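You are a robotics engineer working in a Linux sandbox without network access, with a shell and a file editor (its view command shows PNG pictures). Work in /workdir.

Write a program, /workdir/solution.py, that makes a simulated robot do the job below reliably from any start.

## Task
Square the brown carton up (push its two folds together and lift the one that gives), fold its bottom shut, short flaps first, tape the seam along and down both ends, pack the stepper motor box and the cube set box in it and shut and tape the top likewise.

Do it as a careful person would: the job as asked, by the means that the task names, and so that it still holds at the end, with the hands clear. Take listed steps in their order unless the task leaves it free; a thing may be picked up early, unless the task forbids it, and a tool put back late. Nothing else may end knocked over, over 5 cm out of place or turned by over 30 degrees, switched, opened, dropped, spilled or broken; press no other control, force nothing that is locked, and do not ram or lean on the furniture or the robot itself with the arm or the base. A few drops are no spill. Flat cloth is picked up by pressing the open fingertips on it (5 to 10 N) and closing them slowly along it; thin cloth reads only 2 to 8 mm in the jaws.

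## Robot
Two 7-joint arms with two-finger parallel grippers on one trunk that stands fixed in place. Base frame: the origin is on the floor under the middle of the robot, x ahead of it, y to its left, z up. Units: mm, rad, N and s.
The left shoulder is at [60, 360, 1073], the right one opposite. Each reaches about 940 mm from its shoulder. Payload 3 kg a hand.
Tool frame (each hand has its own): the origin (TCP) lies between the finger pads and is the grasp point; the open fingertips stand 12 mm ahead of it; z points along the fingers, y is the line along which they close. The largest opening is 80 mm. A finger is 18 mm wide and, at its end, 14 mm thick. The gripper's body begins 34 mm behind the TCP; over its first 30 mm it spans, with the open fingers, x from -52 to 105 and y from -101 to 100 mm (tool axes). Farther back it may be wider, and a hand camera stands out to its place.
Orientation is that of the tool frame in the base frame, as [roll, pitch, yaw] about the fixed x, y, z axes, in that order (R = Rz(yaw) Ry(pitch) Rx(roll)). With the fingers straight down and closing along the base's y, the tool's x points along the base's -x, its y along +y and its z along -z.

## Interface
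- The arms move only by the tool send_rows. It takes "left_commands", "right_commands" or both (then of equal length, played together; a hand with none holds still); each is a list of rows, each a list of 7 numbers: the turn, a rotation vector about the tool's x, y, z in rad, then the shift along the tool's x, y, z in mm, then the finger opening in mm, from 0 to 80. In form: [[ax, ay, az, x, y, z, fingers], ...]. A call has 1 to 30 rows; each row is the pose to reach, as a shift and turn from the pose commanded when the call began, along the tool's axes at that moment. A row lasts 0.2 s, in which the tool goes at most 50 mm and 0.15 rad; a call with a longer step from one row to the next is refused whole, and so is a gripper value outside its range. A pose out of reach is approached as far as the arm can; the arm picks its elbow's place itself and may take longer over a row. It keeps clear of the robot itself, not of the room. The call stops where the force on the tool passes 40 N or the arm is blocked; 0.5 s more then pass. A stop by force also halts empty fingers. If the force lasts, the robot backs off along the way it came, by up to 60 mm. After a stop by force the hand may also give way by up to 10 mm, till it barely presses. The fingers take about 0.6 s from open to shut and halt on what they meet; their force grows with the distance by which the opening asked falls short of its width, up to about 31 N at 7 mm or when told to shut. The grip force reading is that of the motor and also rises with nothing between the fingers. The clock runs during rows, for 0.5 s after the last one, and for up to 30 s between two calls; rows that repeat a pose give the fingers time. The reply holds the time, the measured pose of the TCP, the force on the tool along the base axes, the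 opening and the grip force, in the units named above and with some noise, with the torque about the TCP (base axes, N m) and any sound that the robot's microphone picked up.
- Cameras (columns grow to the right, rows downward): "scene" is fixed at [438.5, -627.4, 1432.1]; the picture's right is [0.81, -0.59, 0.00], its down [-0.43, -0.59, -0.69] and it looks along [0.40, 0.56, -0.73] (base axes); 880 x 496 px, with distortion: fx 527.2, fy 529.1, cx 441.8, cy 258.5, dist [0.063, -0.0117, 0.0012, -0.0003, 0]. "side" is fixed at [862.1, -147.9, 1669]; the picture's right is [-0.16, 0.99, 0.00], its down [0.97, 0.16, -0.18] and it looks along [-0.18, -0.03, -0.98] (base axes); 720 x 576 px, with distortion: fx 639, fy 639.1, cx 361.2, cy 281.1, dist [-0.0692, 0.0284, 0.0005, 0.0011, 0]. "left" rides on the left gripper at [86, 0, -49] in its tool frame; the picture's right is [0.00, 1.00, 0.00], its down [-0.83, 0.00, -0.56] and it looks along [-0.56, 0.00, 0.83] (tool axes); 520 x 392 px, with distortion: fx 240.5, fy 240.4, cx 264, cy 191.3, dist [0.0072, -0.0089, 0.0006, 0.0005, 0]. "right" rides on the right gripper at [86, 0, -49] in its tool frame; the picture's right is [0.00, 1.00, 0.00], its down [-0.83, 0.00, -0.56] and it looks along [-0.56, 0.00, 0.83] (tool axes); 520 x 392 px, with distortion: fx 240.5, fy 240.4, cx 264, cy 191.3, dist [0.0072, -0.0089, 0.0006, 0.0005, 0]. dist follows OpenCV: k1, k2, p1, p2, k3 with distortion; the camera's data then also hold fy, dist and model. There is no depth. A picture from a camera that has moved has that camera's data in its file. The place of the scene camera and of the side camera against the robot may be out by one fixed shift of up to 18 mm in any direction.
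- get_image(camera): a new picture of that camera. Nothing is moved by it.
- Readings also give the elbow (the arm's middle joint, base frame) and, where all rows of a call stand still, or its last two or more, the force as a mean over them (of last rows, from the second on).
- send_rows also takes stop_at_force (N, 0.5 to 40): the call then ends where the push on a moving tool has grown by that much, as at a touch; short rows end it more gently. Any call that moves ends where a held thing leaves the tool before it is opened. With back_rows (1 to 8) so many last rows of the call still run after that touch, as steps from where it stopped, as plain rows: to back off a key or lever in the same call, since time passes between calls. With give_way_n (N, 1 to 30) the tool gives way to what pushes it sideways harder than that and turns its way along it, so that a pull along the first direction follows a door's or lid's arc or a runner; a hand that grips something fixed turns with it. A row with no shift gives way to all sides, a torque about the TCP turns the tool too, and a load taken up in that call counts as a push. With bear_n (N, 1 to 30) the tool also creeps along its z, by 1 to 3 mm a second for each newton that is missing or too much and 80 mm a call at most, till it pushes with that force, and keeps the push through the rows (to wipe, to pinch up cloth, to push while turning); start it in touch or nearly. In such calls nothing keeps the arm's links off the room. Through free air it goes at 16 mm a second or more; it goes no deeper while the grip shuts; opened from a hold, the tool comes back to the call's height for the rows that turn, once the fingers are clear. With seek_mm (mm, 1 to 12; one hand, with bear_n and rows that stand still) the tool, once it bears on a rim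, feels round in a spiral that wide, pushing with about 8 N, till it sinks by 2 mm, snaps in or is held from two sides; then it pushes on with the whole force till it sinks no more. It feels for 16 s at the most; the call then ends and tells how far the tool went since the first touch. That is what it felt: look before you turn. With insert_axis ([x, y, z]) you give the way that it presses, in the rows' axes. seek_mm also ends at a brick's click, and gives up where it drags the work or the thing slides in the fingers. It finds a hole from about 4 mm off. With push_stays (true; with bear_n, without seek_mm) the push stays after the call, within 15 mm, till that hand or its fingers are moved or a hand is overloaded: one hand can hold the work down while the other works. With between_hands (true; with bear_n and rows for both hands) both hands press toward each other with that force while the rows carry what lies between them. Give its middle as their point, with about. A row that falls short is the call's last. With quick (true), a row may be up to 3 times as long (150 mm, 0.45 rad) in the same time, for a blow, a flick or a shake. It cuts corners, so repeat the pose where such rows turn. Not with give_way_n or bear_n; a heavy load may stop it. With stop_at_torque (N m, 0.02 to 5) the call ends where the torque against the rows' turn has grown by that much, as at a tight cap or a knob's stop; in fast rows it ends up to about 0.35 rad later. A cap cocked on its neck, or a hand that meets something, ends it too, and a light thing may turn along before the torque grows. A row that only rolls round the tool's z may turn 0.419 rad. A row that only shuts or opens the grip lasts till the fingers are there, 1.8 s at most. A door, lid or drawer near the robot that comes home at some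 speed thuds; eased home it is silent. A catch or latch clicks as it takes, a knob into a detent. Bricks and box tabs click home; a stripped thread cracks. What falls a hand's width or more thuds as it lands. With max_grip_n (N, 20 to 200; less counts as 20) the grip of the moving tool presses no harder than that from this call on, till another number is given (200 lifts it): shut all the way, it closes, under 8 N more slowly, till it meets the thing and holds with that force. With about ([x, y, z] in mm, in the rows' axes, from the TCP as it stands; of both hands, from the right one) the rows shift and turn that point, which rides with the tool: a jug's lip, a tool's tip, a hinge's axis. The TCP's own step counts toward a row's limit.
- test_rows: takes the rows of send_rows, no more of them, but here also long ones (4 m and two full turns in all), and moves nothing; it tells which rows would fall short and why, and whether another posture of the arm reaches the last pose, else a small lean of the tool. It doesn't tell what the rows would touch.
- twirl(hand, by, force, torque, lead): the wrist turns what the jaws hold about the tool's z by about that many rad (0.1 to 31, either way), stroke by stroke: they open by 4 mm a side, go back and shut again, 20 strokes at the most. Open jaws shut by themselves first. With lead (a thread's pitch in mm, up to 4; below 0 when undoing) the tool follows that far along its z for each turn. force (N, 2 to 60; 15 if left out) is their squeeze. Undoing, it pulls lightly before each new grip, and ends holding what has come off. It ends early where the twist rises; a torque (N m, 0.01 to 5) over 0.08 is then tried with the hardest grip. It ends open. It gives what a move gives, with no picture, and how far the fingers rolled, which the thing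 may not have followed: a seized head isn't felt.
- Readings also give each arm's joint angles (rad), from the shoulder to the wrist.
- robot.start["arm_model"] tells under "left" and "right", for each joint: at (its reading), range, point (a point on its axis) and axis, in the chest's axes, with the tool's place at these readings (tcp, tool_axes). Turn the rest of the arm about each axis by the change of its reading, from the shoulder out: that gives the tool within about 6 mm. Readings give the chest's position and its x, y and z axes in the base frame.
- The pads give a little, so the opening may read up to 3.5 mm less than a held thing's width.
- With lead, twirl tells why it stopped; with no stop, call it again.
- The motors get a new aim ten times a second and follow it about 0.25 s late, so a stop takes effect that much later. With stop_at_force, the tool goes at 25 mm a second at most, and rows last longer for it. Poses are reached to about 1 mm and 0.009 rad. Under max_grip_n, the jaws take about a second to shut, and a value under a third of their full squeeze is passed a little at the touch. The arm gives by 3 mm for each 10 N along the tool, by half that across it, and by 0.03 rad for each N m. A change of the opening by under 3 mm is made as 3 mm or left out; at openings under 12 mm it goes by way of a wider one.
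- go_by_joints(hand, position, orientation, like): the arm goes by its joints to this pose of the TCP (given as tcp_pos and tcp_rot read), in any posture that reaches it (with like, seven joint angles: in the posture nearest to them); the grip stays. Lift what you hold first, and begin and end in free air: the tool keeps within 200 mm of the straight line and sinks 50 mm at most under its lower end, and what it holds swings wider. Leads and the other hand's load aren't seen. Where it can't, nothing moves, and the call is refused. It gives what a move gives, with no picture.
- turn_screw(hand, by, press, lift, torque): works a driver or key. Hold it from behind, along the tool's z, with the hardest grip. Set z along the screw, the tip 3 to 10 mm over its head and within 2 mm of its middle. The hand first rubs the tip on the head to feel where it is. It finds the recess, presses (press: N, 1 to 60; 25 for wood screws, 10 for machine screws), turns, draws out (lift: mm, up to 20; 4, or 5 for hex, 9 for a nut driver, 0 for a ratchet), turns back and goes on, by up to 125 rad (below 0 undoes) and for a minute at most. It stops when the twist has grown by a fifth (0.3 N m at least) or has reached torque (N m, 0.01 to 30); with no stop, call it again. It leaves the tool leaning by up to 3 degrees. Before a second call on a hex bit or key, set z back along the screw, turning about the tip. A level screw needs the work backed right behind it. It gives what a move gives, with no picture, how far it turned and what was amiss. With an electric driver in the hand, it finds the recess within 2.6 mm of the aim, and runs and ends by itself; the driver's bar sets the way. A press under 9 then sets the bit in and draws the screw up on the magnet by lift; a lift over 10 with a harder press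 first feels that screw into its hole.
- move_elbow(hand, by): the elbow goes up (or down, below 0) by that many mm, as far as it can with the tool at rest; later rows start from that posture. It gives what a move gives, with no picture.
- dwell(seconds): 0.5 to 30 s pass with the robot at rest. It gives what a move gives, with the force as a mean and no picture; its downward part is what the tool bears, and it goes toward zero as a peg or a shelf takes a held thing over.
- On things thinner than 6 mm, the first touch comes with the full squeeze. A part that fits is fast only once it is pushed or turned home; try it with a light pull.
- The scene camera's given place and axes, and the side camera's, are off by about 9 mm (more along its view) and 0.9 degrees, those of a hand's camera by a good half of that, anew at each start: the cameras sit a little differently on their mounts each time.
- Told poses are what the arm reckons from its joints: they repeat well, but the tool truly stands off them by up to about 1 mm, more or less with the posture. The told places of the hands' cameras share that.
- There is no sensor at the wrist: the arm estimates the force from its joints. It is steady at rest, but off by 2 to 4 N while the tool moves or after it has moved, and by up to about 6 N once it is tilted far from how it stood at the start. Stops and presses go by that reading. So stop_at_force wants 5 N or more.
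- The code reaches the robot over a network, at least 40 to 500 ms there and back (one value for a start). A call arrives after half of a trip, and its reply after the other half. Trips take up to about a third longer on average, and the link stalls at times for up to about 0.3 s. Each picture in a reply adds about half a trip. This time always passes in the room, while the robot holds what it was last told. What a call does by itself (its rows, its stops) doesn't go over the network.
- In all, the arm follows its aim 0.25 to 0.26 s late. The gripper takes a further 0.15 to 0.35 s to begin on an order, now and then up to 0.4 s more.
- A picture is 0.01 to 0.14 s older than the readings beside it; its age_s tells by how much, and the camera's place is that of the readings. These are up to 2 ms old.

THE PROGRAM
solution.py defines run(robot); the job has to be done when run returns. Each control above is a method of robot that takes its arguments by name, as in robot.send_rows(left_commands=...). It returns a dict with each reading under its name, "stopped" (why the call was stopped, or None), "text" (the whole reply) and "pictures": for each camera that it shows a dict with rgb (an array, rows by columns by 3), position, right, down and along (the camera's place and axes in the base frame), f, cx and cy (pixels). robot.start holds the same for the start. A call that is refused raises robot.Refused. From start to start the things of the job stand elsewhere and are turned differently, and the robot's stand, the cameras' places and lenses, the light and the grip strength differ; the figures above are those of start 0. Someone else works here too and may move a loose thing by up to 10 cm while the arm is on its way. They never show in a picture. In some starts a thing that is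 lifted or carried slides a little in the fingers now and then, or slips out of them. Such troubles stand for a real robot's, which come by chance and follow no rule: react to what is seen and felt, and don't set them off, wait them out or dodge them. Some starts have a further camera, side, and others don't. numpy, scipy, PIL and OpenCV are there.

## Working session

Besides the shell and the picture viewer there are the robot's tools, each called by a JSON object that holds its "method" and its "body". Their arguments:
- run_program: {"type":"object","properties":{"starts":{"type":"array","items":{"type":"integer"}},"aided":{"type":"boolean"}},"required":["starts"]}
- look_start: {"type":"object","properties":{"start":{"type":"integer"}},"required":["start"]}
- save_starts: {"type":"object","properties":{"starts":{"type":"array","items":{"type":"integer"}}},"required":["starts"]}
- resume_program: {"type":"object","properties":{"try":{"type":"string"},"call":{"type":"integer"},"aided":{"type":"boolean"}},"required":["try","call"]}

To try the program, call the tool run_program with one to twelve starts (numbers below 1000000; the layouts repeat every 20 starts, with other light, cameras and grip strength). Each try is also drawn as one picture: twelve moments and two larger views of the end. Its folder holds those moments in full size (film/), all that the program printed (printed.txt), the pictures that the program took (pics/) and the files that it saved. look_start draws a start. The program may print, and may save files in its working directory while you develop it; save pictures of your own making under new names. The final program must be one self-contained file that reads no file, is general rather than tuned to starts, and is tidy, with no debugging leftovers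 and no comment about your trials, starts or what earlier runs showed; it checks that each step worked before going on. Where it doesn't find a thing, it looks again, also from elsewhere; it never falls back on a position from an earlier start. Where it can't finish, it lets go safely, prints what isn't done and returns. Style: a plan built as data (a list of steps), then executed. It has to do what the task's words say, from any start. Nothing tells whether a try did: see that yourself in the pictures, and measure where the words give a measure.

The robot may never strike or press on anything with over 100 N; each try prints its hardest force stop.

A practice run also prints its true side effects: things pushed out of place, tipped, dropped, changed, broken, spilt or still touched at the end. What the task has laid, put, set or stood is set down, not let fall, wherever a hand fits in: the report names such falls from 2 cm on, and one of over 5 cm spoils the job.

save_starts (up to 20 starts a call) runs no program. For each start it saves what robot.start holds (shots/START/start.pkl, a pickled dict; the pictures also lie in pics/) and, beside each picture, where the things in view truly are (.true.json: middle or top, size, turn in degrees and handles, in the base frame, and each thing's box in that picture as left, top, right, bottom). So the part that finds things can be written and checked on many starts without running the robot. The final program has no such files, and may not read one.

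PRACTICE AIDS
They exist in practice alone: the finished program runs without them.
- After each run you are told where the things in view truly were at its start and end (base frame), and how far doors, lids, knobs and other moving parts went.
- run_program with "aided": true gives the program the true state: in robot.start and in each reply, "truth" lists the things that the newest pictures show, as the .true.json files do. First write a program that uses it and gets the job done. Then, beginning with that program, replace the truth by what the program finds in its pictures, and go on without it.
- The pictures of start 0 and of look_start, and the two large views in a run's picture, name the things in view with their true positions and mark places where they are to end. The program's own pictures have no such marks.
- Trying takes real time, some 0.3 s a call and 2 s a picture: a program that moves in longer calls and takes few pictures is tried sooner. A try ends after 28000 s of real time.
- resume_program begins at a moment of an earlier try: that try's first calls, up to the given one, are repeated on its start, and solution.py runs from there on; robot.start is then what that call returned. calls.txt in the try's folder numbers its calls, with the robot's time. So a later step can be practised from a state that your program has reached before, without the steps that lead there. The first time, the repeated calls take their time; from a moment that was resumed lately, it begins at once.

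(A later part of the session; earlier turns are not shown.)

{"method": "run_program", "body": {"starts": [96,97,98,99,100,101,102,103,104,105,106,107]}}

```text
start 96: the program ran to its end; ended at 1401 s after 722 calls; force stops 0; side effects: none; picture: runs/071_start96/film.png
truly, at the start (base frame, mm): brown carton middle [710.0, -251.0, 742.0], turned -114.0 degrees; stepper motor box middle [708.0, 118.0, 765.0], turned 153.0 degrees; brown carton inside top [674.0, -235.0, 813.0], turned -114.0 degrees; cube set box middle [814.0, -73.0, 755.0], turned 6.0 degrees; brown carton back bottom flap middle [578.0, -345.0, 751.0], turned to 0.0 degrees (shut 90.0, open 0.0); brown carton right bottom flap middle [570.0, -374.0, 744.0], turned to -0.0 degrees (shut 90.0, open 0.0); brown carton back wall middle [652.0, -378.0, 751.0], turned to 178.0 degrees (shut 90.0, open 0.0); brown carton right wall middle [640.0, -406.0, 744.0], turned to 2.0 degrees (shut 90.0, open 0.0); brown carton front bottom flap middle [636.0, -217.0, 742.0], turned to 0.0 degrees (shut 90.0, open 0.0); brown carton left bottom flap middle [652.0, -192.0, 748.0], turned to 0.0 degrees (shut 90.0, open 0.0); brown carton back top flap middle [727.0, -412.0, 751.0], turned to 0.0 degrees (shut 90.0, open 0.0); brown carton right top flap middle [710.0, -438.0, 744.0], turned to -0.0 degrees (shut 90.0, open 0.0); brown carton left wall middle [723.0, -224.0, 748.0], turned to 2.0 degrees (shut 90.0, open 0.0)
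truly, at the end (base frame, mm): brown carton middle [703.0, 1.0, 787.0], turned -10.0 degrees; stepper motor box middle [648.0, -66.0, 772.0], turned 169.0 degrees; brown carton inside top [690.0, -70.0, 748.0], turned -10.0 degrees; cube set box middle [727.0, -81.0, 762.0], turned -14.0 degrees; brown carton back top flap middle [678.0, -105.0, 833.0], turned to 90.1 degrees (shut 90.0, open 0.0); brown carton back wall middle [672.0, -140.0, 787.0], turned to 87.8 degrees (shut 90.0, open 0.0); brown carton left top flap middle [622.0, -59.0, 829.0], turned to 90.0 degrees (shut 90.0, open 0.0); brown carton left wall middle [587.0, -51.0, 787.0], turned to 92.2 degrees (shut 90.0, open 0.0)
truly, parts that move: brown carton back bottom flap turns from 90 (shut) to 0 (open) degrees: 0 at the start, -50.9 to 90.5 on the way, 90 at the end; brown carton right bottom flap turns from 90 (shut) to 0 (open) degrees: -0 at the start, -0 to 157.5 on the way, 89.7 at the end; brown carton back wall turns from 90 (shut) to 0 (open) degrees: 178 at the start, 45 to 178 on the way, 87.8 at the end; brown carton right wall turns from 90 (shut) to 0 (open) degrees: 2 at the start, 2 to 135 on the way, 92.2 at the end; brown carton front bottom flap turns from 90 (shut) to 0 (open) degrees: 0 at the start, -52.9 to 90.6 on the way, 90 at the end; brown carton left bottom flap turns from 90 (shut) to 0 (open) degrees: 0 at the start, 0 to 154.2 on the way, 89.7 at the end; brown carton back top flap turns from 90 (shut) to 0 (open) degrees: 0 at the start, -67.6 to 91.1 on the way, 90.1 at the end; brown carton right top flap turns from 90 (shut) to 0 (open) degrees: -0 at the start, -0 to 114.4 on the way, 90 at the end
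Trouble (tape the bottom): the tape has not been cut.
Trouble (pack the stepper motor box): stopped in row 5 (left hand): the held thing left the tool.
Trouble (pack the stepper motor box): stopped in row 4 (left hand): the held thing left the tool.
Trouble (pack the cube set box): stopped in row 5 (left hand): the held thing left the tool.
Trouble (tape the top): stopped in row 23 (right hand): the held thing left the tool.
The carton is packed, shut and taped.

start 97: the program ran to its end; ended at 1055 s after 527 calls; force stops 0; side effects: none; picture: runs/071_start97/film.png
truly, at the start (base frame, mm): brown carton middle [668.0, -116.0, 742.0], turned -62.0 degrees; stepper motor box middle [823.0, 44.0, 765.0], turned -159.0 degrees; brown carton inside top [633.0, -135.0, 813.0], turned -62.0 degrees; cube set box middle [776.0, 192.0, 755.0], turned 139.0 degrees; brown carton front bottom flap middle [596.0, -154.0, 742.0], turned to 0.0 degrees (shut 90.0, open 0.0); brown carton left bottom flap middle [585.0, -125.0, 748.0], turned to 0.0 degrees (shut 90.0, open 0.0); brown carton back bottom flap middle [661.0, -278.0, 751.0], turned to 0.0 degrees (shut 90.0, open 0.0); brown carton right bottom flap middle [678.0, -303.0, 744.0], turned to -0.0 degrees (shut 90.0, open 0.0); brown carton left wall middle [654.0, -90.0, 748.0], turned to 2.0 degrees (shut 90.0, open 0.0); brown carton back wall middle [733.0, -240.0, 751.0], turned to 178.0 degrees (shut 90.0, open 0.0); brown carton right wall middle [747.0, -267.0, 744.0], turned to 2.0 degrees (shut 90.0, open 0.0); brown carton left top flap middle [723.0, -54.0, 748.0], turned to 0.0 degrees (shut 90.0, open 0.0); brown carton front top flap middle [740.0, -79.0, 742.0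], turned to 0.0 degrees (shut 90.0, open 0.0); brown carton back top flap middle [805.0, -202.0, 751.0], turned to 0.0 degrees (shut 90.0, open 0.0); brown carton right top flap middle [815.0, -231.0, 744.0], turned to -0.0 degrees (shut 90.0, open 0.0)
truly, at the end (base frame, mm): brown carton middle [696.0, 1.0, 787.0], turned -10.0 degrees; stepper motor box middle [648.0, -64.0, 772.0], turned -10.0 degrees; brown carton inside top [684.0, -70.0, 748.0], turned -10.0 degrees; cube set box middle [725.0, -80.0, 762.0], turned -11.0 degrees; brown carton back top flap middle [683.0, -106.0, 833.0], turned to 90.1 degrees (shut 90.0, open 0.0); brown carton back wall middle [677.0, -141.0, 787.0], turned to 92.7 degrees (shut 90.0, open 0.0); brown carton left top flap middle [622.0, -57.0, 829.0], turned to 90.0 degrees (shut 90.0, open 0.0); brown carton left wall middle [586.0, -52.0, 787.0], turned to 87.3 degrees (shut 90.0, open 0.0)
truly, parts that move: brown carton front bottom flap turns from 90 (shut) to 0 (open) degrees: 0 at the start, -54.7 to 90.5 on the way, 90 at the end; brown carton left bottom flap turns from 90 (shut) to 0 (open) degrees: 0 at the start, 0 to 156.2 on the way, 89.7 at the end; brown carton back bottom flap turns from 90 (shut) to 0 (open) degrees: 0 at the start, -50.3 to 90.5 on the way, 90 at the end; brown carton right bottom flap turns from 90 (shut) to 0 (open) degrees: -0 at the start, -0 to 157.6 on the way, 89.7 at the end; brown carton left wall turns from 90 (shut) to 0 (open) degrees: 2 at the start, 2 to 135 on the way, 87.3 at the end; brown carton back wall turns from 90 (shut) to 0 (open) degrees: 178 at the start, 45 to 178 on the way, 92.7 at the end; brown carton right wall turns from 90 (shut) to 0 (open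) degrees: 2 at the start, 2 to 135 on the way, 87.3 at the end; brown carton left top flap turns from 90 (shut) to 0 (open) degrees: 0 at the start, 0 to 115.6 on the way, 90 at the end
Trouble (move the boxes out of the way): the grip on the stepper motor box is bad.
The carton is packed, shut and taped.

start 98: the program ran to its end; ended at 1212 s after 552 calls; force stops 0; side effects: none; picture: runs/071_start98/film.png
truly, at the start (base frame, mm): stepper motor box middle [700.0, -24.0, 765.0], turned -25.0 degrees; brown carton inside top [667.0, -184.0, 813.0], turned -89.0 degrees; cube set box middle [859.0, 204.0, 755.0], turned -65.0 degrees; brown carton back bottom flap middle [628.0, -324.0, 751.0], turned to 0.0 degrees (shut 90.0, open 0.0); brown carton right bottom flap middle [632.0, -354.0, 744.0], turned to -0.0 degrees (shut 90.0, open 0.0); brown carton back wall middle [709.0, -323.0, 751.0], turned to 178.0 degrees (shut 90.0, open 0.0); brown carton right wall middle [710.0, -353.0, 744.0], turned to 2.0 degrees (shut 90.0, open 0.0); brown carton front bottom flap middle [626.0, -184.0, 742.0], turned to 0.0 degrees (shut 90.0, open 0.0); brown carton left bottom flap middle [629.0, -154.0, 748.0], turned to 0.0 degrees (shut 90.0, open 0.0); brown carton left wall middle [706.0, -153.0, 748.0], turned to 2.0 degrees (shut 90.0, open 0.0); brown carton back top flap middle [791.0, -321.0, 751.0], turned to 0.0 degrees (shut 90.0, open 0.0); brown carton right top flap middle [787.0, -352.0, 744.0], turned to -0.0 degrees (shut 90.0, open 0.0)
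truly, at the end (base frame, mm): brown carton middle [697.0, 1.0, 787.0], turned -10.0 degrees; stepper motor box middle [651.0, -64.0, 772.0], turned -11.0 degrees; brown carton inside top [684.0, -69.0, 748.0], turned -10.0 degrees; cube set box middle [728.0, -82.0, 762.0], turned 169.0 degrees; brown carton back top flap middle [684.0, -106.0, 833.0], turned to 90.1 degrees (shut 90.0, open 0.0); brown carton back wall middle [677.0, -141.0, 787.0], turned to 92.7 degrees (shut 90.0, open 0.0); brown carton left top flap middle [622.0, -56.0, 829.0], turned to 90.0 degrees (shut 90.0, open 0.0); brown carton left wall middle [587.0, -52.0, 787.0], turned to 87.3 degrees (shut 90.0, open 0.0)
truly, parts that move: brown carton back bottom flap turns from 90 (shut) to 0 (open) degrees: 0 at the start, -49.7 to 90.5 on the way, 90 at the end; brown carton right bottom flap turns from 90 (shut) to 0 (open) degrees: -0 at the start, -0 to 157.4 on the way, 89.7 at the end; brown carton back wall turns from 90 (shut) to 0 (open) degrees: 178 at the start, 45 to 178 on the way, 92.7 at the end; brown carton right wall turns from 90 (shut) to 0 (open) degrees: 2 at the start, 2 to 135 on the way, 87.3 at the end; brown carton front bottom flap turns from 90 (shut) to 0 (open) degrees: 0 at the start, -52.2 to 90.4 on the way, 90 at the end; brown carton left bottom flap turns from 90 (shut) to 0 (open) degrees: 0 at the start, 0 to 152 on the way, 89.7 at the end; brown carton left wall turns from 90 (shut) to 0 (open) degrees: 2 at the start, 2 to 135 on the way, 87.3 at the end; brown carton back top flap turns from 90 (shut) to 0 (open) degrees: 0 at the start, -67.5 to 91.3 on the way, 90.1 at the end
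Trouble (pack the stepper motor box): stopped in row 5 (left hand): the held thing left the tool.
Trouble (pack the stepper motor box): stopped in row 8 (left hand): the held thing left the tool.
The carton is packed, shut and taped.

start 99: the program ran to its end; ended at 970 s after 491 calls; force stops 0; side effects: none; picture: runs/071_start99/film.png
truly, at the start (base frame, mm): brown carton middle [746.0, -254.0, 742.0], turned -89.0 degrees; stepper motor box middle [733.0, -12.0, 765.0], turned 77.0 degrees; brown carton inside top [706.0, -254.0, 813.0], turned -89.0 degrees; cube set box middle [632.0, 69.0, 755.0], turned 104.0 degrees; brown carton back bottom flap middle [666.0, -394.0, 751.0], turned to 0.0 degrees (shut 90.0, open 0.0); brown carton right bottom flap middle [670.0, -424.0, 744.0], turned to -0.0 degrees (shut 90.0, open 0.0); brown carton front bottom flap middle [665.0, -254.0, 742.0], turned to 0.0 degrees (shut 90.0, open 0.0); brown carton left bottom flap middle [668.0, -224.0, 748.0], turned to 0.0 degrees (shut 90.0, open 0.0); brown carton back wall middle [748.0, -393.0, 751.0], turned to 178.0 degrees (shut 90.0, open 0.0); brown carton right wall middle [748.0, -424.0, 744.0], turned to 2.0 degrees (shut 90.0, open 0.0); brown carton left wall middle [746.0, -223.0, 748.0], turned to 2.0 degrees (shut 90.0, open 0.0)
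truly, at the end (base frame, mm): brown carton middle [696.0, 2.0, 787.0], turned -10.0 degrees; stepper motor box middle [649.0, -65.0, 772.0], turned 170.0 degrees; brown carton inside top [683.0, -69.0, 748.0], turned -10.0 degrees; cube set box middle [726.0, -81.0, 762.0], turned -10.0 degrees; brown carton back top flap middle [683.0, -106.0, 833.0], turned to 90.0 degrees (shut 90.0, open 0.0); brown carton back wall middle [677.0, -141.0, 787.0], turned to 92.7 degrees (shut 90.0, open 0.0); brown carton left top flap middle [621.0, -56.0, 829.0], turned to 89.8 degrees (shut 90.0, open 0.0); brown carton left wall middle [586.0, -52.0, 787.0], turned to 87.3 degrees (shut 90.0, open 0.0); brown carton right top flap middle [751.0, -83.0, 829.0], turned to 89.8 degrees (shut 90.0, open 0.0)
truly, parts that move: brown carton back bottom flap turns from 90 (shut) to 0 (open) degrees: 0 at the start, -52 to 90.5 on the way, 90 at the end; brown carton right bottom flap turns from 90 (shut) to 0 (open) degrees: -0 at the start, -0 to 157.7 on the way, 89.7 at the end; brown carton front bottom flap turns from 90 (shut) to 0 (open) degrees: 0 at the start, -50.6 to 90.5 on the way, 90 at the end; brown carton left bottom flap turns from 90 (shut) to 0 (open) degrees: 0 at the start, 0 to 157.3 on the way, 89.7 at the end; brown carton back wall turns from 90 (shut) to 0 (open) degrees: 178 at the start, 45 to 178 on the way, 92.7 at the end; brown carton right wall turns from 90 (shut) to 0 (open) degrees: 2 at the start, 2 to 135 on the way, 87.3 at the end; brown carton left wall turns from 90 (shut) to 0 (open) degrees: 2 at the start, 2 to 135 on the way, 87.3 at the end; brown carton back top flap turns from 90 (shut) to 0 (open) degrees: 0 at the start, -67.7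 to 91.3 on the way, 90 at the end
The carton is packed, shut and taped.

start 100: the program ran to its end; ended at 1031 s after 516 calls; force stops 0; side effects: none; picture: runs/071_start100/film.png
truly, at the start (base frame, mm): brown carton middle [774.0, -180.0, 742.0], turned -122.0 degrees; stepper motor box middle [830.0, -15.0, 765.0], turned 98.0 degrees; brown carton inside top [740.0, -159.0, 813.0], turned -122.0 degrees; cube set box middle [712.0, 58.0, 755.0], turned 45.0 degrees; brown carton right bottom flap middle [618.0, -283.0, 744.0], turned to -0.0 degrees (shut 90.0, open 0.0); brown carton back bottom flap middle [631.0, -256.0, 751.0], turned to 0.0 degrees (shut 90.0, open 0.0); brown carton back wall middle [700.0, -299.0, 751.0], turned to 178.0 degrees (shut 90.0, open 0.0); brown carton back top flap middle [769.0, -342.0, 751.0], turned to 0.0 degrees (shut 90.0, open 0.0); brown carton front bottom flap middle [705.0, -137.0, 742.0], turned to 0.0 degrees (shut 90.0, open 0.0); brown carton left bottom flap middle [724.0, -113.0, 748.0], turned to 0.0 degrees (shut 90.0, open 0.0); brown carton left wall middle [790.0, -154.0, 748.0], turned to 2.0 degrees (shut 90.0, open 0.0); brown carton front top flap middle [843.0, -223.0, 742.0], turned to 0.0 degrees (shut 90.0, open 0.0); brown carton left top flap middle [855.0, -195.0, 748.0], turned to 0.0 degrees (shut 90.0, open 0.0)
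truly, at the end (base frame, mm): brown carton middle [697.0, 1.0, 787.0], turned -10.0 degrees; stepper motor box middle [649.0, -68.0, 772.0], turned -10.0 degrees; brown carton inside top [684.0, -69.0, 748.0], turned -10.0 degrees; cube set box middle [727.0, -83.0, 762.0], turned -12.0 degrees; brown carton back top flap middle [684.0, -106.0, 833.0], turned to 90.1 degrees (shut 90.0, open 0.0); brown carton back wall middle [677.0, -141.0, 787.0], turned to 92.7 degrees (shut 90.0, open 0.0); brown carton left top flap middle [622.0, -57.0, 829.0], turned to 90.0 degrees (shut 90.0, open 0.0); brown carton left wall middle [587.0, -52.0, 787.0], turned to 87.3 degrees (shut 90.0, open 0.0)
truly, parts that move: brown carton right bottom flap turns from 90 (shut) to 0 (open) degrees: -0 at the start, -0 to 157.4 on the way, 89.7 at the end; brown carton back bottom flap turns from 90 (shut) to 0 (open) degrees: 0 at the start, -51.5 to 90.5 on the way, 90 at the end; brown carton back wall turns from 90 (shut) to 0 (open) degrees: 178 at the start, 45 to 178 on the way, 92.7 at the end; brown carton back top flap turns from 90 (shut) to 0 (open) degrees: 0 at the start, -70.8 to 91.2 on the way, 90.1 at the end; brown carton front bottom flap turns from 90 (shut) to 0 (open) degrees: 0 at the start, -52.2 to 90.5 on the way, 90 at the end; brown carton left bottom flap turns from 90 (shut) to 0 (open) degrees: 0 at the start, 0 to 156.1 on the way, 89.7 at the end; brown carton left wall turns from 90 (shut) to 0 (open) degrees: 2 at the start, 2 to 135 on the way, 87.3 at the end; brown carton front top flap turns from 90 (shut) to 0 (open) degrees: 0 at the start, -62.1 to 90.3 on the way, 90.3 at the end
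The carton is packed, shut and taped.

start 101: the program ran to its end; ended at 986 s after 502 calls; force stops 0; side effects: none; picture: runs/071_start101/film.png
truly, at the start (base frame, mm): brown carton middle [758.0, -189.0, 742.0], turned -104.0 degrees; stepper motor box middle [805.0, -9.0, 765.0], turned 178.0 degrees; brown carton inside top [719.0, -180.0, 813.0], turned -104.0 degrees; cube set box middle [835.0, 150.0, 755.0], turned 9.0 degrees; brown carton back bottom flap middle [646.0, -306.0, 751.0], turned to 0.0 degrees (shut 90.0, open 0.0); brown carton right bottom flap middle [643.0, -336.0, 744.0], turned to -0.0 degrees (shut 90.0, open 0.0); brown carton back wall middle [725.0, -325.0, 751.0], turned to 178.0 degrees (shut 90.0, open 0.0); brown carton right wall middle [718.0, -354.0, 744.0], turned to 2.0 degrees (shut 90.0, open 0.0); brown carton front bottom flap middle [679.0, -170.0, 742.0], turned to 0.0 degrees (shut 90.0, open 0.0); brown carton left bottom flap middle [690.0, -141.0, 748.0], turned to 0.0 degrees (shut 90.0, open 0.0); brown carton right top flap middle [793.0, -372.0, 744.0], turned to -0.0 degrees (shut 90.0, open 0.0); brown carton back top flap middle [804.0, -344.0, 751.0], turned to 0.0 degrees (shut 90.0, open 0.0); brown carton left wall middle [765.0, -160.0, 748.0], turned to 2.0 degrees (shut 90.0, open 0.0); red tape gun middle [762.0, -532.0, 769.0], turned 16.0 degrees; brown carton front top flap middle [837.0, -208.0, 742.0], turned to 0.0 degrees (shut 90.0, open 0.0)
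truly, at the end (base frame, mm): brown carton middle [697.0, 2.0, 787.0], turned -10.0 degrees; stepper motor box middle [650.0, -66.0, 772.0], turned -11.0 degrees; brown carton inside top [684.0, -69.0, 748.0], turned -10.0 degrees; cube set box middle [726.0, -83.0, 762.0], turned -11.0 degrees; brown carton back top flap middle [681.0, -105.0, 833.0], turned to 90.1 degrees (shut 90.0, open 0.0); brown carton back wall middle [675.0, -140.0, 787.0], turned to 91.5 degrees (shut 90.0, open 0.0); brown carton left top flap middle [621.0, -57.0, 829.0], turned to 90.0 degrees (shut 90.0, open 0.0); brown carton left wall middle [586.0, -51.0, 787.0], turned to 88.5 degrees (shut 90.0, open 0.0)
truly, parts that move: brown carton back bottom flap turns from 90 (shut) to 0 (open) degrees: 0 at the start, -53.2 to 90.6 on the way, 90 at the end; brown carton right bottom flap turns from 90 (shut) to 0 (open) degrees: -0 at the start, -0 to 157.7 on the way, 89.7 at the end; brown carton back wall turns from 90 (shut) to 0 (open) degrees: 178 at the start, 45 to 178 on the way, 91.5 at the end; brown carton right wall turns from 90 (shut) to 0 (open) degrees: 2 at the start, 2 to 135 on the way, 88.5 at the end; brown carton front bottom flap turns from 90 (shut) to 0 (open) degrees: 0 at the start, -52.2 to 90.5 on the way, 90 at the end; brown carton left bottom flap turns from 90 (shut) to 0 (open) degrees: 0 at the start, 0 to 153.6 on the way, 89.7 at the end; brown carton right top flap turns from 90 (shut) to 0 (open) degrees: -0 at the start, -0 to 124.7 on the way, 90 at the end; brown carton back top flap turns from 90 (shut) to 0 (open) degrees: 0 at the start, -68.9 to 91.9 on the way, 90.1 at the end
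The carton is packed, shut and taped.

start 102: the program ran to its end; ended at 43 s after 32 calls; force stops 0; side effects: none; picture: runs/071_start102/film.png
truly, at the start (base frame, mm): brown carton middle [746.0, -30.0, 742.0], turned 93.0 degrees; stepper motor box middle [495.0, 16.0, 765.0], turned 171.0 degrees; brown carton inside top [786.0, -28.0, 813.0], turned 93.0 degrees; cube set box middle [430.0, 235.0, 755.0], turned -102.0 degrees; carton leaflet middle [772.0, 395.0, 873.0], turned 1.0 degrees; brown carton right top flap middle [661.0, 136.0, 744.0], turned to -0.0 degrees (shut 90.0, open 0.0); brown carton back top flap middle [658.0, 106.0, 751.0], turned to 0.0 degrees (shut 90.0, open 0.0); brown carton left top flap middle [670.0, -63.0, 748.0], turned to 0.0 degrees (shut 90.0, open 0.0); brown carton back wall middle [740.0, 110.0, 751.0], turned to 178.0 degrees (shut 90.0, open 0.0); brown carton front top flap middle [665.0, -34.0, 742.0], turned to 0.0 degrees (shut 90.0, open 0.0)
truly, at the end (base frame, mm): brown carton middle [746.0, -30.0, 742.0], turned 93.0 degrees; stepper motor box middle [495.0, 16.0, 765.0], turned 171.0 degrees; brown carton inside top [786.0, -28.0, 813.0], turned 93.0 degrees; cube set box middle [430.0, 235.0, 755.0], turned -102.0 degrees; carton leaflet middle [772.0, 395.0, 873.0], turned 1.0 degrees; brown carton back top flap middle [658.0, 106.0, 751.0], turned to 0.0 degrees (shut 90.0, open 0.0)
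truly, parts that move: brown carton right top flap turns from 90 (shut) to 0 (open) degrees: -0 at the start, -0 to -0 on the way, -0 at the end; brown carton back top flap turns from 90 (shut) to 0 (open) degrees: 0 at the start, 0 to 0 on the way, 0 at the end; brown carton left top flap turns from 90 (shut) to 0 (open) degrees: 0 at the start, 0 to 0 on the way, 0 at the end; brown carton back wall turns from 90 (shut) to 0 (open) degrees: 178 at the start, 178 to 178 on the way, 178 at the end; brown carton front top flap turns from 90 (shut) to 0 (open) degrees: 0 at the start, 0 to 0 on the way, 0 at the end
Trouble (find the things): the tape gun lies out of reach.
Trouble (find the things): the tape gun lies out of reach.
Trouble (find the things): the tape gun lies out of reach.
Trouble (find the things): the tape gun lies out of reach.
Not done: find the things; move the boxes out of the way; slide the flat carton into reach; square the carton; stand it bottom up; spread the long bottom flaps; fold the short bottom flaps; fold the long bottom flaps; ready the gun for the bottom; tape the bottom; leave the gun in its place; check the bottom tape; turn the carton over; spread the long top flaps; pack the stepper motor box; pack the cube set box; fold the short top flaps; fold the long top flaps; ready the gun for the top; tape the top; leave the gun in its place again; check the top tape.

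start 103: the program ran to its end; ended at 999 s after 487 calls; force stops 0; side effects: none; picture: runs/071_start103/film.png
truly, at the start (base frame, mm): brown carton middle [709.0, -204.0, 742.0], turned -66.0 degrees; stepper motor box middle [837.0, 6.0, 765.0], turned -178.0 degrees; brown carton inside top [673.0, -219.0, 813.0], turned -66.0 degrees; cube set box middle [739.0, -8.0, 755.0], turned -96.0 degrees; brown carton back bottom flap middle [691.0, -364.0, 751.0], turned to 0.0 degrees (shut 90.0, open 0.0); brown carton front bottom flap middle [635.0, -236.0, 742.0], turned to 0.0 degrees (shut 90.0, open 0.0); brown carton left bottom flap middle [626.0, -207.0, 748.0], turned to 0.0 degrees (shut 90.0, open 0.0); brown carton back wall middle [765.0, -332.0, 751.0], turned to 178.0 degrees (shut 90.0, open 0.0); brown carton left wall middle [697.0, -176.0, 748.0], turned to 2.0 degrees (shut 90.0, open 0.0); brown carton back top flap middle [840.0, -299.0, 751.0], turned to 0.0 degrees (shut 90.0, open 0.0); brown carton left top flap middle [768.0, -145.0, 748.0], turned to 0.0 degrees (shut 90.0, open 0.0); brown carton front top flap middle [784.0, -171.0, 742.0], turned to 0.0 degrees (shut 90.0, open 0.0); red tape gun middle [775.0, -555.0, 769.0], turned 23.0 degrees
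truly, at the end (base frame, mm): brown carton middle [688.0, 12.0, 787.0], turned -13.0 degrees; stepper motor box middle [637.0, -53.0, 772.0], turned -13.0 degrees; brown carton inside top [672.0, -58.0, 748.0], turned -13.0 degrees; cube set box middle [714.0, -72.0, 762.0], turned 172.0 degrees; brown carton back top flap middle [671.0, -95.0, 833.0], turned to 89.9 degrees (shut 90.0, open 0.0); brown carton back wall middle [663.0, -130.0, 787.0], turned to 92.7 degrees (shut 90.0, open 0.0); brown carton left top flap middle [611.0, -43.0, 829.0], turned to 89.8 degrees (shut 90.0, open 0.0); brown carton left wall middle [576.0, -37.0, 787.0], turned to 87.3 degrees (shut 90.0, open 0.0); brown carton right top flap middle [740.0, -75.0, 829.0], turned to 89.8 degrees (shut 90.0, open 0.0)
truly, parts that move: brown carton back bottom flap turns from 90 (shut) to 0 (open) degrees: 0 at the start, -51.5 to 90.5 on the way, 90 at the end; brown carton front bottom flap turns from 90 (shut) to 0 (open) degrees: 0 at the start, -53.4 to 90.5 on the way, 90 at the end; brown carton left bottom flap turns from 90 (shut) to 0 (open) degrees: 0 at the start, 0 to 158.6 on the way, 89.7 at the end; brown carton back wall turns from 90 (shut) to 0 (open) degrees: 178 at the start, 45 to 178 on the way, 92.7 at the end; brown carton left wall turns from 90 (shut) to 0 (open) degrees: 2 at the start, 2 to 135 on the way, 87.3 at the end; brown carton back top flap turns from 90 (shut) to 0 (open) degrees: 0 at the start, -68.4 to 91.3 on the way, 89.9 at the end; brown carton left top flap turns from 90 (shut) to 0 (open) degrees: 0 at the start, 0 to 113.3 on the way, 89.8 at the end; brown carton front top flap turns from 90 (shut) to 0 (open) degrees: 0 at the start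, -63.1 to 90.3 on the way, 90.2 at the end
The carton is packed, shut and taped.

start 104: the program ran to its end; ended at 1068 s after 515 calls; force stops 0; side effects: none; picture: runs/071_start104/film.png
truly, at the start (base frame, mm): brown carton middle [761.0, -119.0, 742.0], turned -106.0 degrees; stepper motor box middle [909.0, 163.0, 765.0], turned 34.0 degrees; brown carton inside top [723.0, -108.0, 813.0], turned -106.0 degrees; cube set box middle [679.0, 76.0, 755.0], turned -87.0 degrees; brown carton back bottom flap middle [644.0, -231.0, 751.0], turned to 0.0 degrees (shut 90.0, open 0.0); brown carton back wall middle [722.0, -254.0, 751.0], turned to 178.0 degrees (shut 90.0, open 0.0); brown carton front bottom flap middle [683.0, -97.0, 742.0], turned to 0.0 degrees (shut 90.0, open 0.0); brown carton left bottom flap middle [695.0, -69.0, 748.0], turned to 0.0 degrees (shut 90.0, open 0.0); brown carton back top flap middle [800.0, -276.0, 751.0], turned to 0.0 degrees (shut 90.0, open 0.0); brown carton left wall middle [769.0, -91.0, 748.0], turned to 2.0 degrees (shut 90.0, open 0.0); brown carton front top flap middle [839.0, -142.0, 742.0], turned to 0.0 degrees (shut 90.0, open 0.0); brown carton left top flap middle [843.0, -112.0, 748.0], turned to 0.0 degrees (shut 90.0, open 0.0); red tape gun middle [804.0, -451.0, 769.0], turned 4.0 degrees
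truly, at the end (base frame, mm): brown carton middle [695.0, 2.0, 787.0], turned -10.0 degrees; stepper motor box middle [651.0, -68.0, 772.0], turned 169.0 degrees; brown carton inside top [682.0, -69.0, 748.0], turned -10.0 degrees; cube set box middle [727.0, -81.0, 762.0], turned 170.0 degrees; brown carton back top flap middle [682.0, -105.0, 833.0], turned to 90.1 degrees (shut 90.0, open 0.0); brown carton back wall middle [675.0, -141.0, 787.0], turned to 92.7 degrees (shut 90.0, open 0.0); brown carton left top flap middle [620.0, -56.0, 829.0], turned to 90.0 degrees (shut 90.0, open 0.0); brown carton left wall middle [585.0, -51.0, 787.0], turned to 87.3 degrees (shut 90.0, open 0.0); brown carton right top flap middle [750.0, -83.0, 829.0], turned to 90.0 degrees (shut 90.0, open 0.0)
truly, parts that move: brown carton back bottom flap turns from 90 (shut) to 0 (open) degrees: 0 at the start, -53.9 to 90.5 on the way, 90 at the end; brown carton back wall turns from 90 (shut) to 0 (open) degrees: 178 at the start, 45 to 178 on the way, 92.7 at the end; brown carton front bottom flap turns from 90 (shut) to 0 (open) degrees: 0 at the start, -52.1 to 90.5 on the way, 90 at the end; brown carton left bottom flap turns from 90 (shut) to 0 (open) degrees: 0 at the start, 0 to 156.2 on the way, 89.7 at the end; brown carton back top flap turns from 90 (shut) to 0 (open) degrees: 0 at the start, -70.9 to 91.2 on the way, 90.1 at the end; brown carton left wall turns from 90 (shut) to 0 (open) degrees: 2 at the start, 2 to 135 on the way, 87.3 at the end; brown carton front top flap turns from 90 (shut) to 0 (open) degrees: 0 at the start, -61.9 to 90.3 on the way, 90.3 at the end; brown carton left top flap turns from 90 (shut) to 0 (open) degrees: 0 at the start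, 0 to 115.6 on the way, 90 at the end
Trouble (move the boxes out of the way): the stepper motor box is not where it was.
The carton is packed, shut and taped.

start 105: the program ran to its end; ended at 1174 s after 541 calls; force stops 0; side effects: none; picture: runs/071_start105/film.png
truly, at the start (base frame, mm): brown carton middle [723.0, -180.0, 742.0], turned -98.0 degrees; stepper motor box middle [770.0, -10.0, 765.0], turned 113.0 degrees; brown carton inside top [683.0, -174.0, 813.0], turned -98.0 degrees; cube set box middle [680.0, 98.0, 755.0], turned 0.0 degrees; brown carton back bottom flap middle [623.0, -307.0, 751.0], turned to 0.0 degrees (shut 90.0, open 0.0); brown carton right bottom flap middle [623.0, -338.0, 744.0], turned to -0.0 degrees (shut 90.0, open 0.0); brown carton front bottom flap middle [642.0, -169.0, 742.0], turned to 0.0 degrees (shut 90.0, open 0.0); brown carton left bottom flap middle [650.0, -140.0, 748.0], turned to 0.0 degrees (shut 90.0, open 0.0); brown carton back wall middle [704.0, -318.0, 751.0], turned to 178.0 degrees (shut 90.0, open 0.0); brown carton right wall middle [700.0, -348.0, 744.0], turned to 2.0 degrees (shut 90.0, open 0.0); brown carton left wall middle [727.0, -150.0, 748.0], turned to 2.0 degrees (shut 90.0, open 0.0); brown carton back top flap middle [784.0, -329.0, 751.0], turned to 0.0 degrees (shut 90.0, open 0.0); brown carton right top flap middle [777.0, -359.0, 744.0], turned to -0.0 degrees (shut 90.0, open 0.0); brown carton front top flap middle [803.0, -191.0, 742.0], turned to 0.0 degrees (shut 90.0, open 0.0); brown carton left top flap middle [803.0, -160.0, 748.0], turned to 0.0 degrees (shut 90.0, open 0.0)
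truly, at the end (base frame, mm): brown carton middle [698.0, 1.0, 787.0], turned -10.0 degrees; stepper motor box middle [647.0, -65.0, 772.0], turned -11.0 degrees; brown carton inside top [685.0, -70.0, 748.0], turned -10.0 degrees; cube set box middle [724.0, -81.0, 762.0], turned -10.0 degrees; brown carton back top flap middle [685.0, -107.0, 833.0], turned to 90.0 degrees (shut 90.0, open 0.0); brown carton back wall middle [678.0, -142.0, 787.0], turned to 92.7 degrees (shut 90.0, open 0.0); brown carton left top flap middle [623.0, -57.0, 829.0], turned to 90.0 degrees (shut 90.0, open 0.0); brown carton left wall middle [588.0, -52.0, 787.0], turned to 87.3 degrees (shut 90.0, open 0.0)
truly, parts that move: brown carton back bottom flap turns from 90 (shut) to 0 (open) degrees: 0 at the start, -49.4 to 90.5 on the way, 90 at the end; brown carton right bottom flap turns from 90 (shut) to 0 (open) degrees: -0 at the start, -0 to 157.3 on the way, 89.7 at the end; brown carton front bottom flap turns from 90 (shut) to 0 (open) degrees: 0 at the start, -51.3 to 90.5 on the way, 90 at the end; brown carton left bottom flap turns from 90 (shut) to 0 (open) degrees: 0 at the start, 0 to 156.7 on the way, 89.7 at the end; brown carton back wall turns from 90 (shut) to 0 (open) degrees: 178 at the start, 45 to 178 on the way, 92.7 at the end; brown carton right wall turns from 90 (shut) to 0 (open) degrees: 2 at the start, 2 to 135 on the way, 87.3 at the end; brown carton left wall turns from 90 (shut) to 0 (open) degrees: 2 at the start, 2 to 135 on the way, 87.3 at the end; brown carton back top flap turns from 90 (shut) to 0 (open) degrees: 0 at the start, -66.3 to 91.2 on the way, 90 at the end
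Trouble (pack the cube set box): the grip on the cube set box is bad.
The carton is packed, shut and taped.

start 106: the program ran to its end; ended at 1023 s after 519 calls; force stops 0; side effects: none; picture: runs/071_start106/film.png
truly, at the start (base frame, mm): brown carton middle [768.0, -137.0, 742.0], turned -105.0 degrees; stepper motor box middle [932.0, 153.0, 765.0], turned 69.0 degrees; brown carton inside top [729.0, -127.0, 813.0], turned -105.0 degrees; cube set box middle [739.0, 56.0, 755.0], turned 32.0 degrees; brown carton back bottom flap middle [654.0, -252.0, 751.0], turned to 0.0 degrees (shut 90.0, open 0.0); brown carton right bottom flap middle [650.0, -282.0, 744.0], turned to -0.0 degrees (shut 90.0, open 0.0); brown carton right wall middle [725.0, -302.0, 744.0], turned to 2.0 degrees (shut 90.0, open 0.0); brown carton back wall middle [732.0, -272.0, 751.0], turned to 178.0 degrees (shut 90.0, open 0.0); brown carton front bottom flap middle [689.0, -116.0, 742.0], turned to 0.0 degrees (shut 90.0, open 0.0); brown carton left bottom flap middle [700.0, -88.0, 748.0], turned to 0.0 degrees (shut 90.0, open 0.0); brown carton right top flap middle [800.0, -321.0, 744.0], turned to -0.0 degrees (shut 90.0, open 0.0); brown carton back top flap middle [811.0, -293.0, 751.0], turned to 0.0 degrees (shut 90.0, open 0.0); brown carton left wall middle [775.0, -108.0, 748.0], turned to 2.0 degrees (shut 90.0, open 0.0)
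truly, at the end (base frame, mm): brown carton middle [697.0, 1.0, 787.0], turned -10.0 degrees; stepper motor box middle [649.0, -67.0, 772.0], turned -11.0 degrees; brown carton inside top [684.0, -69.0, 748.0], turned -10.0 degrees; cube set box middle [726.0, -83.0, 762.0], turned -10.0 degrees; brown carton back top flap middle [682.0, -106.0, 833.0], turned to 90.1 degrees (shut 90.0, open 0.0); brown carton back wall middle [676.0, -141.0, 787.0], turned to 92.3 degrees (shut 90.0, open 0.0); brown carton left top flap middle [621.0, -57.0, 829.0], turned to 90.0 degrees (shut 90.0, open 0.0); brown carton left wall middle [586.0, -52.0, 787.0], turned to 87.7 degrees (shut 90.0, open 0.0)
truly, parts that move: brown carton back bottom flap turns from 90 (shut) to 0 (open) degrees: 0 at the start, -51.4 to 90.5 on the way, 90 at the end; brown carton right bottom flap turns from 90 (shut) to 0 (open) degrees: -0 at the start, -0 to 157.7 on the way, 89.7 at the end; brown carton right wall turns from 90 (shut) to 0 (open) degrees: 2 at the start, 2 to 135 on the way, 87.7 at the end; brown carton back wall turns from 90 (shut) to 0 (open) degrees: 178 at the start, 45 to 178 on the way, 92.3 at the end; brown carton front bottom flap turns from 90 (shut) to 0 (open) degrees: 0 at the start, -53 to 90.5 on the way, 90 at the end; brown carton left bottom flap turns from 90 (shut) to 0 (open) degrees: 0 at the start, 0 to 156.7 on the way, 89.7 at the end; brown carton right top flap turns from 90 (shut) to 0 (open) degrees: -0 at the start, -0 to 120.8 on the way, 90 at the end; brown carton back top flap turns from 90 (shut) to 0 (open) degrees: 0 at the start, -69.8 to 91.2 on the way, 90.1 at the end
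The carton is packed, shut and taped.

start 107: the program ran to its end; ended at 1099 s after 533 calls; force stops 0; side effects: none; picture: runs/071_start107/film.png
truly, at the start (base frame, mm): brown carton middle [757.0, -136.0, 742.0], turned -91.0 degrees; stepper motor box middle [874.0, 112.0, 765.0], turned 76.0 degrees; brown carton inside top [718.0, -135.0, 813.0], turned -91.0 degrees; cube set box middle [721.0, 61.0, 755.0], turned 60.0 degrees; brown carton back bottom flap middle [673.0, -274.0, 751.0], turned to 0.0 degrees (shut 90.0, open 0.0); brown carton right bottom flap middle [676.0, -304.0, 744.0], turned to -0.0 degrees (shut 90.0, open 0.0); brown carton back wall middle [754.0, -276.0, 751.0], turned to 178.0 degrees (shut 90.0, open 0.0); brown carton right wall middle [753.0, -306.0, 744.0], turned to 2.0 degrees (shut 90.0, open 0.0); brown carton front bottom flap middle [676.0, -134.0, 742.0], turned to 0.0 degrees (shut 90.0, open 0.0); brown carton left bottom flap middle [681.0, -104.0, 748.0], turned to 0.0 degrees (shut 90.0, open 0.0); brown carton back top flap middle [835.0, -278.0, 751.0], turned to 0.0 degrees (shut 90.0, open 0.0); brown carton right top flap middle [831.0, -308.0, 744.0], turned to -0.0 degrees (shut 90.0, open 0.0); brown carton left wall middle [758.0, -106.0, 748.0], turned to 2.0 degrees (shut 90.0, open 0.0); brown carton front top flap middle [839.0, -138.0, 742.0], turned to 0.0 degrees (shut 90.0, open 0.0); brown carton left top flap middle [835.0, -108.0, 748.0], turned to 0.0 degrees (shut 90.0, open 0.0); red tape gun middle [827.0, -550.0, 769.0], turned 20.0 degrees
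truly, at the end (base frame, mm): brown carton middle [696.0, 1.0, 787.0], turned -10.0 degrees; stepper motor box middle [648.0, -67.0, 772.0], turned 171.0 degrees; brown carton inside top [684.0, -69.0, 748.0], turned -10.0 degrees; cube set box middle [724.0, -84.0, 762.0], turned -8.0 degrees; brown carton back top flap middle [681.0, -106.0, 833.0], turned to 90.1 degrees (shut 90.0, open 0.0); brown carton back wall middle [674.0, -141.0, 787.0], turned to 91.6 degrees (shut 90.0, open 0.0); brown carton left top flap middle [620.0, -57.0, 829.0], turned to 90.0 degrees (shut 90.0, open 0.0); brown carton left wall middle [585.0, -52.0, 787.0], turned to 88.4 degrees (shut 90.0, open 0.0); brown carton right top flap middle [750.0, -82.0, 829.0], turned to 90.0 degrees (shut 90.0, open 0.0)
truly, parts that move: brown carton back bottom flap turns from 90 (shut) to 0 (open) degrees: 0 at the start, -51.7 to 90.6 on the way, 90 at the end; brown carton right bottom flap turns from 90 (shut) to 0 (open) degrees: -0 at the start, -0 to 157.6 on the way, 89.7 at the end; brown carton back wall turns from 90 (shut) to 0 (open) degrees: 178 at the start, 45 to 178 on the way, 91.6 at the end; brown carton right wall turns from 90 (shut) to 0 (open) degrees: 2 at the start, 2 to 135 on the way, 88.4 at the end; brown carton front bottom flap turns from 90 (shut) to 0 (open) degrees: 0 at the start, -52.3 to 90.5 on the way, 90 at the end; brown carton left bottom flap turns from 90 (shut) to 0 (open) degrees: 0 at the start, 0 to 154.2 on the way, 89.7 at the end; brown carton back top flap turns from 90 (shut) to 0 (open) degrees: 0 at the start, -68.9 to 91.6 on the way, 90.1 at the end; brown carton right top flap turns from 90 (shut) to 0 (open) degrees: -0 at the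 start, -0 to 119.7 on the way, 90 at the end
Trouble (move the boxes out of the way): the cube set box is not where it was.
The carton is packed, shut and taped.
```

```bash
cd /workdir; for d in runs/071_*; do echo "$d: $(tr '\n' '|' < $d/printed.txt | cut -c1-500)"; done
```

```text
runs/071_start100: The carton is packed, shut and taped.|
runs/071_start101: The carton is packed, shut and taped.|
runs/071_start102: Trouble (find the things): the tape gun lies out of reach.|Trouble (find the things): the tape gun lies out of reach.|Trouble (find the things): the tape gun lies out of reach.|Trouble (find the things): the tape gun lies out of reach.|Not done: find the things; move the boxes out of the way; slide the flat carton into reach; square the carton; stand it bottom up; spread the long bottom flaps; fold the short bottom flaps; fold the long bottom flaps; ready the gun for the bottom; tape the bottom;
runs/071_start103: The carton is packed, shut and taped.|
runs/071_start104: Trouble (move the boxes out of the way): the stepper motor box is not where it was.|The carton is packed, shut and taped.|
runs/071_start105: Trouble (pack the cube set box): the grip on the cube set box is bad.|The carton is packed, shut and taped.|
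runs/071_start106: The carton is packed, shut and taped.|
runs/071_start107: Trouble (move the boxes out of the way): the cube set box is not where it was.|The carton is packed, shut and taped.|
runs/071_start96: Trouble (tape the bottom): the tape has not been cut.|Trouble (pack the stepper motor box): stopped in row 5 (left hand): the held thing left the tool.|Trouble (pack the stepper motor box): stopped in row 4 (left hand): the held thing left the tool.|Trouble (pack the cube set box): stopped in row 5 (left hand): the held thing left the tool.|Trouble (tape the top): stopped in row 23 (right hand): the held thing left the tool.|The carton is packed, shut and taped.|
runs/071_start97: Trouble (move the boxes out of the way): the grip on the stepper motor box is bad.|The carton is packed, shut and taped.|
runs/071_start98: Trouble (pack the stepper motor box): stopped in row 5 (left hand): the held thing left the tool.|Trouble (pack the stepper motor box): stopped in row 8 (left hand): the held thing left the tool.|The carton is packed, shut and taped.|
runs/071_start99: The carton is packed, shut and taped.|
```

```bash
cd /workdir; cat tmp/t2.py; timeout 500 python tmp/t2.py 071_start96 071_start97 071_start98 071_start99 071_start100 071_start101 071_start103 071_start104 071_start105 071_start106 071_start107
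```

```text
exec(open('/workdir/dev/off.py').read())
def wall(v,c,sgn):
    m=c.mouth(); ys=np.arange(-70,70,.66); zs=np.arange(10,-100,-.66)
    P=np.stack(np.broadcast_arrays(np.full((len(zs),1),103.3*sgn),ys[None],zs[:,None]),-1)
    px=v.project(carry(m,P)); im=cv2.remap(v.rgb,px[...,0].astype('f4'),px[...,1].astype('f4'),cv2.INTER_CUBIC)
    im=np.clip((im.astype(float)-im.mean())*2.2+128,0,255).astype('u1')
    for z in range(0,-100,-20): cv2.line(im,(0,int((10-z)*1.5)),(12,int((10-z)*1.5)),(255,255,0),1)
    return im
def checks(run):
    cams,flat,fs=final_run(run); kind=''.join(f.split('_')[-1][0] for f in fs); out=[]
    import re
    for m in re.finditer('r{6,}((lr){1,2})',kind):
        for k in range(m.start(1),m.end(1),2): out.append([mkview(f,cams) for f in fs[k:k+2]])
    return flat,out
if __name__=='__main__':
  ims=[]
  for run in sys.argv[1:]:
    flat,cs=checks(run)
    for vs in cs:
        res=[]
        for other in (0,90):
            c=find_carton(vs,Carton(flat.bench,690,-70,-10.5,90,(90,90,90,90),other,0,0))
            if c: res.append((overlap(c.parts(),vs,'card'),c))
        if not res: print(run,vs[0].name[-13:],'none'); continue
        c=max(res,key=lambda r:r[0])[1]; t=tape_shown(c,vs)
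        print(run,vs[0].name[-13:],np.round([c.x,c.y,c.yaw,c.wall,*c.flaps,c.other_flaps]),np.round(t,2))
        im=np.hstack([wall(vs[-1],c,1),wall(vs[0],c,-1)]); cv2.putText(im,run[9:]+':'+vs[0].name[-12:-9]+' %.1f %.1f %.1f'%tuple(t),(20,160),0,.5,(0,0,255)); ims.append(im)
  grid('/workdir/tmp/m.png',ims,4)
071_start96 /320_left.png [698. -72.  -7.  93.  53.  -3.  93.  92.   0.] [0.6 1.  0. ]
071_start96 /421_left.png [683. -71. -10.  92.  84.  82.  86.  92.   0.] [1. 1. 1.]
071_start96 /429_left.png [684. -67. -10.  93.  72.  90. 183.  90.   0.] [0.  0.1 0.6]
071_start96 /775_left.png [687. -69. -10.  89.  85.  83.  85.  92.  90.] [1. 1. 1.]
071_start97 /338_left.png [685. -68. -10.  89.  85.  91.  86.  84.   0.] [1. 1. 1.]
071_start97 /345_left.png [685. -67. -11.  88.  84.  90.  84.  90.   0.] [0.  0.1 0.6]
071_start97 /577_left.png [687. -69. -10.  92.  84.  83.  84.  84.  90.] [1. 1. 1.]
071_start98 /303_left.png [686. -69. -11.  88.  85.  84.  86.  92.   0.] [1. 1. 1.]
071_start98 /310_left.png [685. -68. -10.  87.  87.  90. 106.  90.   0.] [0.   0.12 0.1 ]
071_start98 /603_left.png [687. -69. -10.  92.  84.  92.  90.  94.  90.] [1. 1. 1.]
071_start99 /290_left.png [688. -78. -12.  88.  84.  82.  86.  92.   0.] [1. 1. 1.]
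071_start99 /298_left.png [688. -75. -11.  88.  83.  90. 101.  90.   0.] [0.   0.17 0.7 ]
071_start99 /538_left.png [687. -70. -10.  92.  83.  83.  84.  94.  90.] [1. 1. 1.]
071_start100 /320_left.png [686. -69. -10.  88.  85.  90.  86.  91.   0.] [1. 1. 1.]
071_start100 /327_left.png [685. -68.  -9.  87. 120.  90. 178.  90.   0.] [0.   0.06 0.1 ]
071_start100 /565_left.png [687. -71. -10.  92.  84.  92.  84.  94.  90.] [1. 1. 1.]
071_start101 /307_left.png [685. -69. -10.  89.  86.  90.  85.  90.   0.] [1. 1. 1.]
071_start101 /315_left.png [684. -68.  -9.  89. 114.  90. 114.  90.   0.] [0.   0.12 0.8 ]
071_start101 /550_left.png [687. -70. -11.  91.  83.  93.  86.  92.  90.] [1. 1. 1.]
071_start103 /311_left.png [686. -69. -10.  88.  85.  91.  85.  83.   0.] [1. 1. 1.]
071_start103 /319_left.png [685. -69. -10.  87.  92.  90. 138.  90.   0.] [0.   0.08 0.6 ]
071_start103 /534_left.png [676. -59. -13.  92.  84.  91.  86.  93.  90.] [1. 1. 1.]
071_start104 /323_left.png [686. -71. -11.  88.  85.  84.  85.  91.   0.] [1. 1. 1.]
071_start104 /331_left.png [684. -69. -10.  87. 120.  90. 125.  90.   0.] [0.  0.1 0.1]
071_start104 /566_left.png [686. -71. -10.  92.  84.  92.  88.  94.  90.] [1. 1. 1.]
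071_start105 /319_left.png [686. -68. -10.  88.  86.  90.  84.  90.   0.] [1. 1. 1.]
071_start105 /326_left.png [686. -67. -10.  87.  92.  90.  92.  90.   0.] [0.   0.08 0.9 ]
071_start105 /591_left.png [687. -69. -10.  92.  83.  90.  91.  95.  90.] [1. 1. 1.]
071_start106 /323_left.png [686. -69. -10.  89.  84.  82.  84.  91.   0.] [1. 1. 1.]
071_start106 /330_left.png [684. -68. -10.  88. 106.  90. 124.  90.   0.] [0.   0.08 0.4 ]
071_start106 /567_left.png [687. -70. -10.  92.  83.  82.  88.  93.  90.] [1. 1. 1.]
071_start107 /341_left.png [687. -70. -10.  90.  84.  81.  85.  90.   0.] [1. 1. 1.]
071_start107 /348_left.png [685. -67. -10.  88.  84.  90. 153.  90.   0.] [0.  0.1 0.2]
071_start107 /584_left.png [686. -70. -10.  91.  84.  83.  83.  91.  90.] [1. 1. 1.]
```

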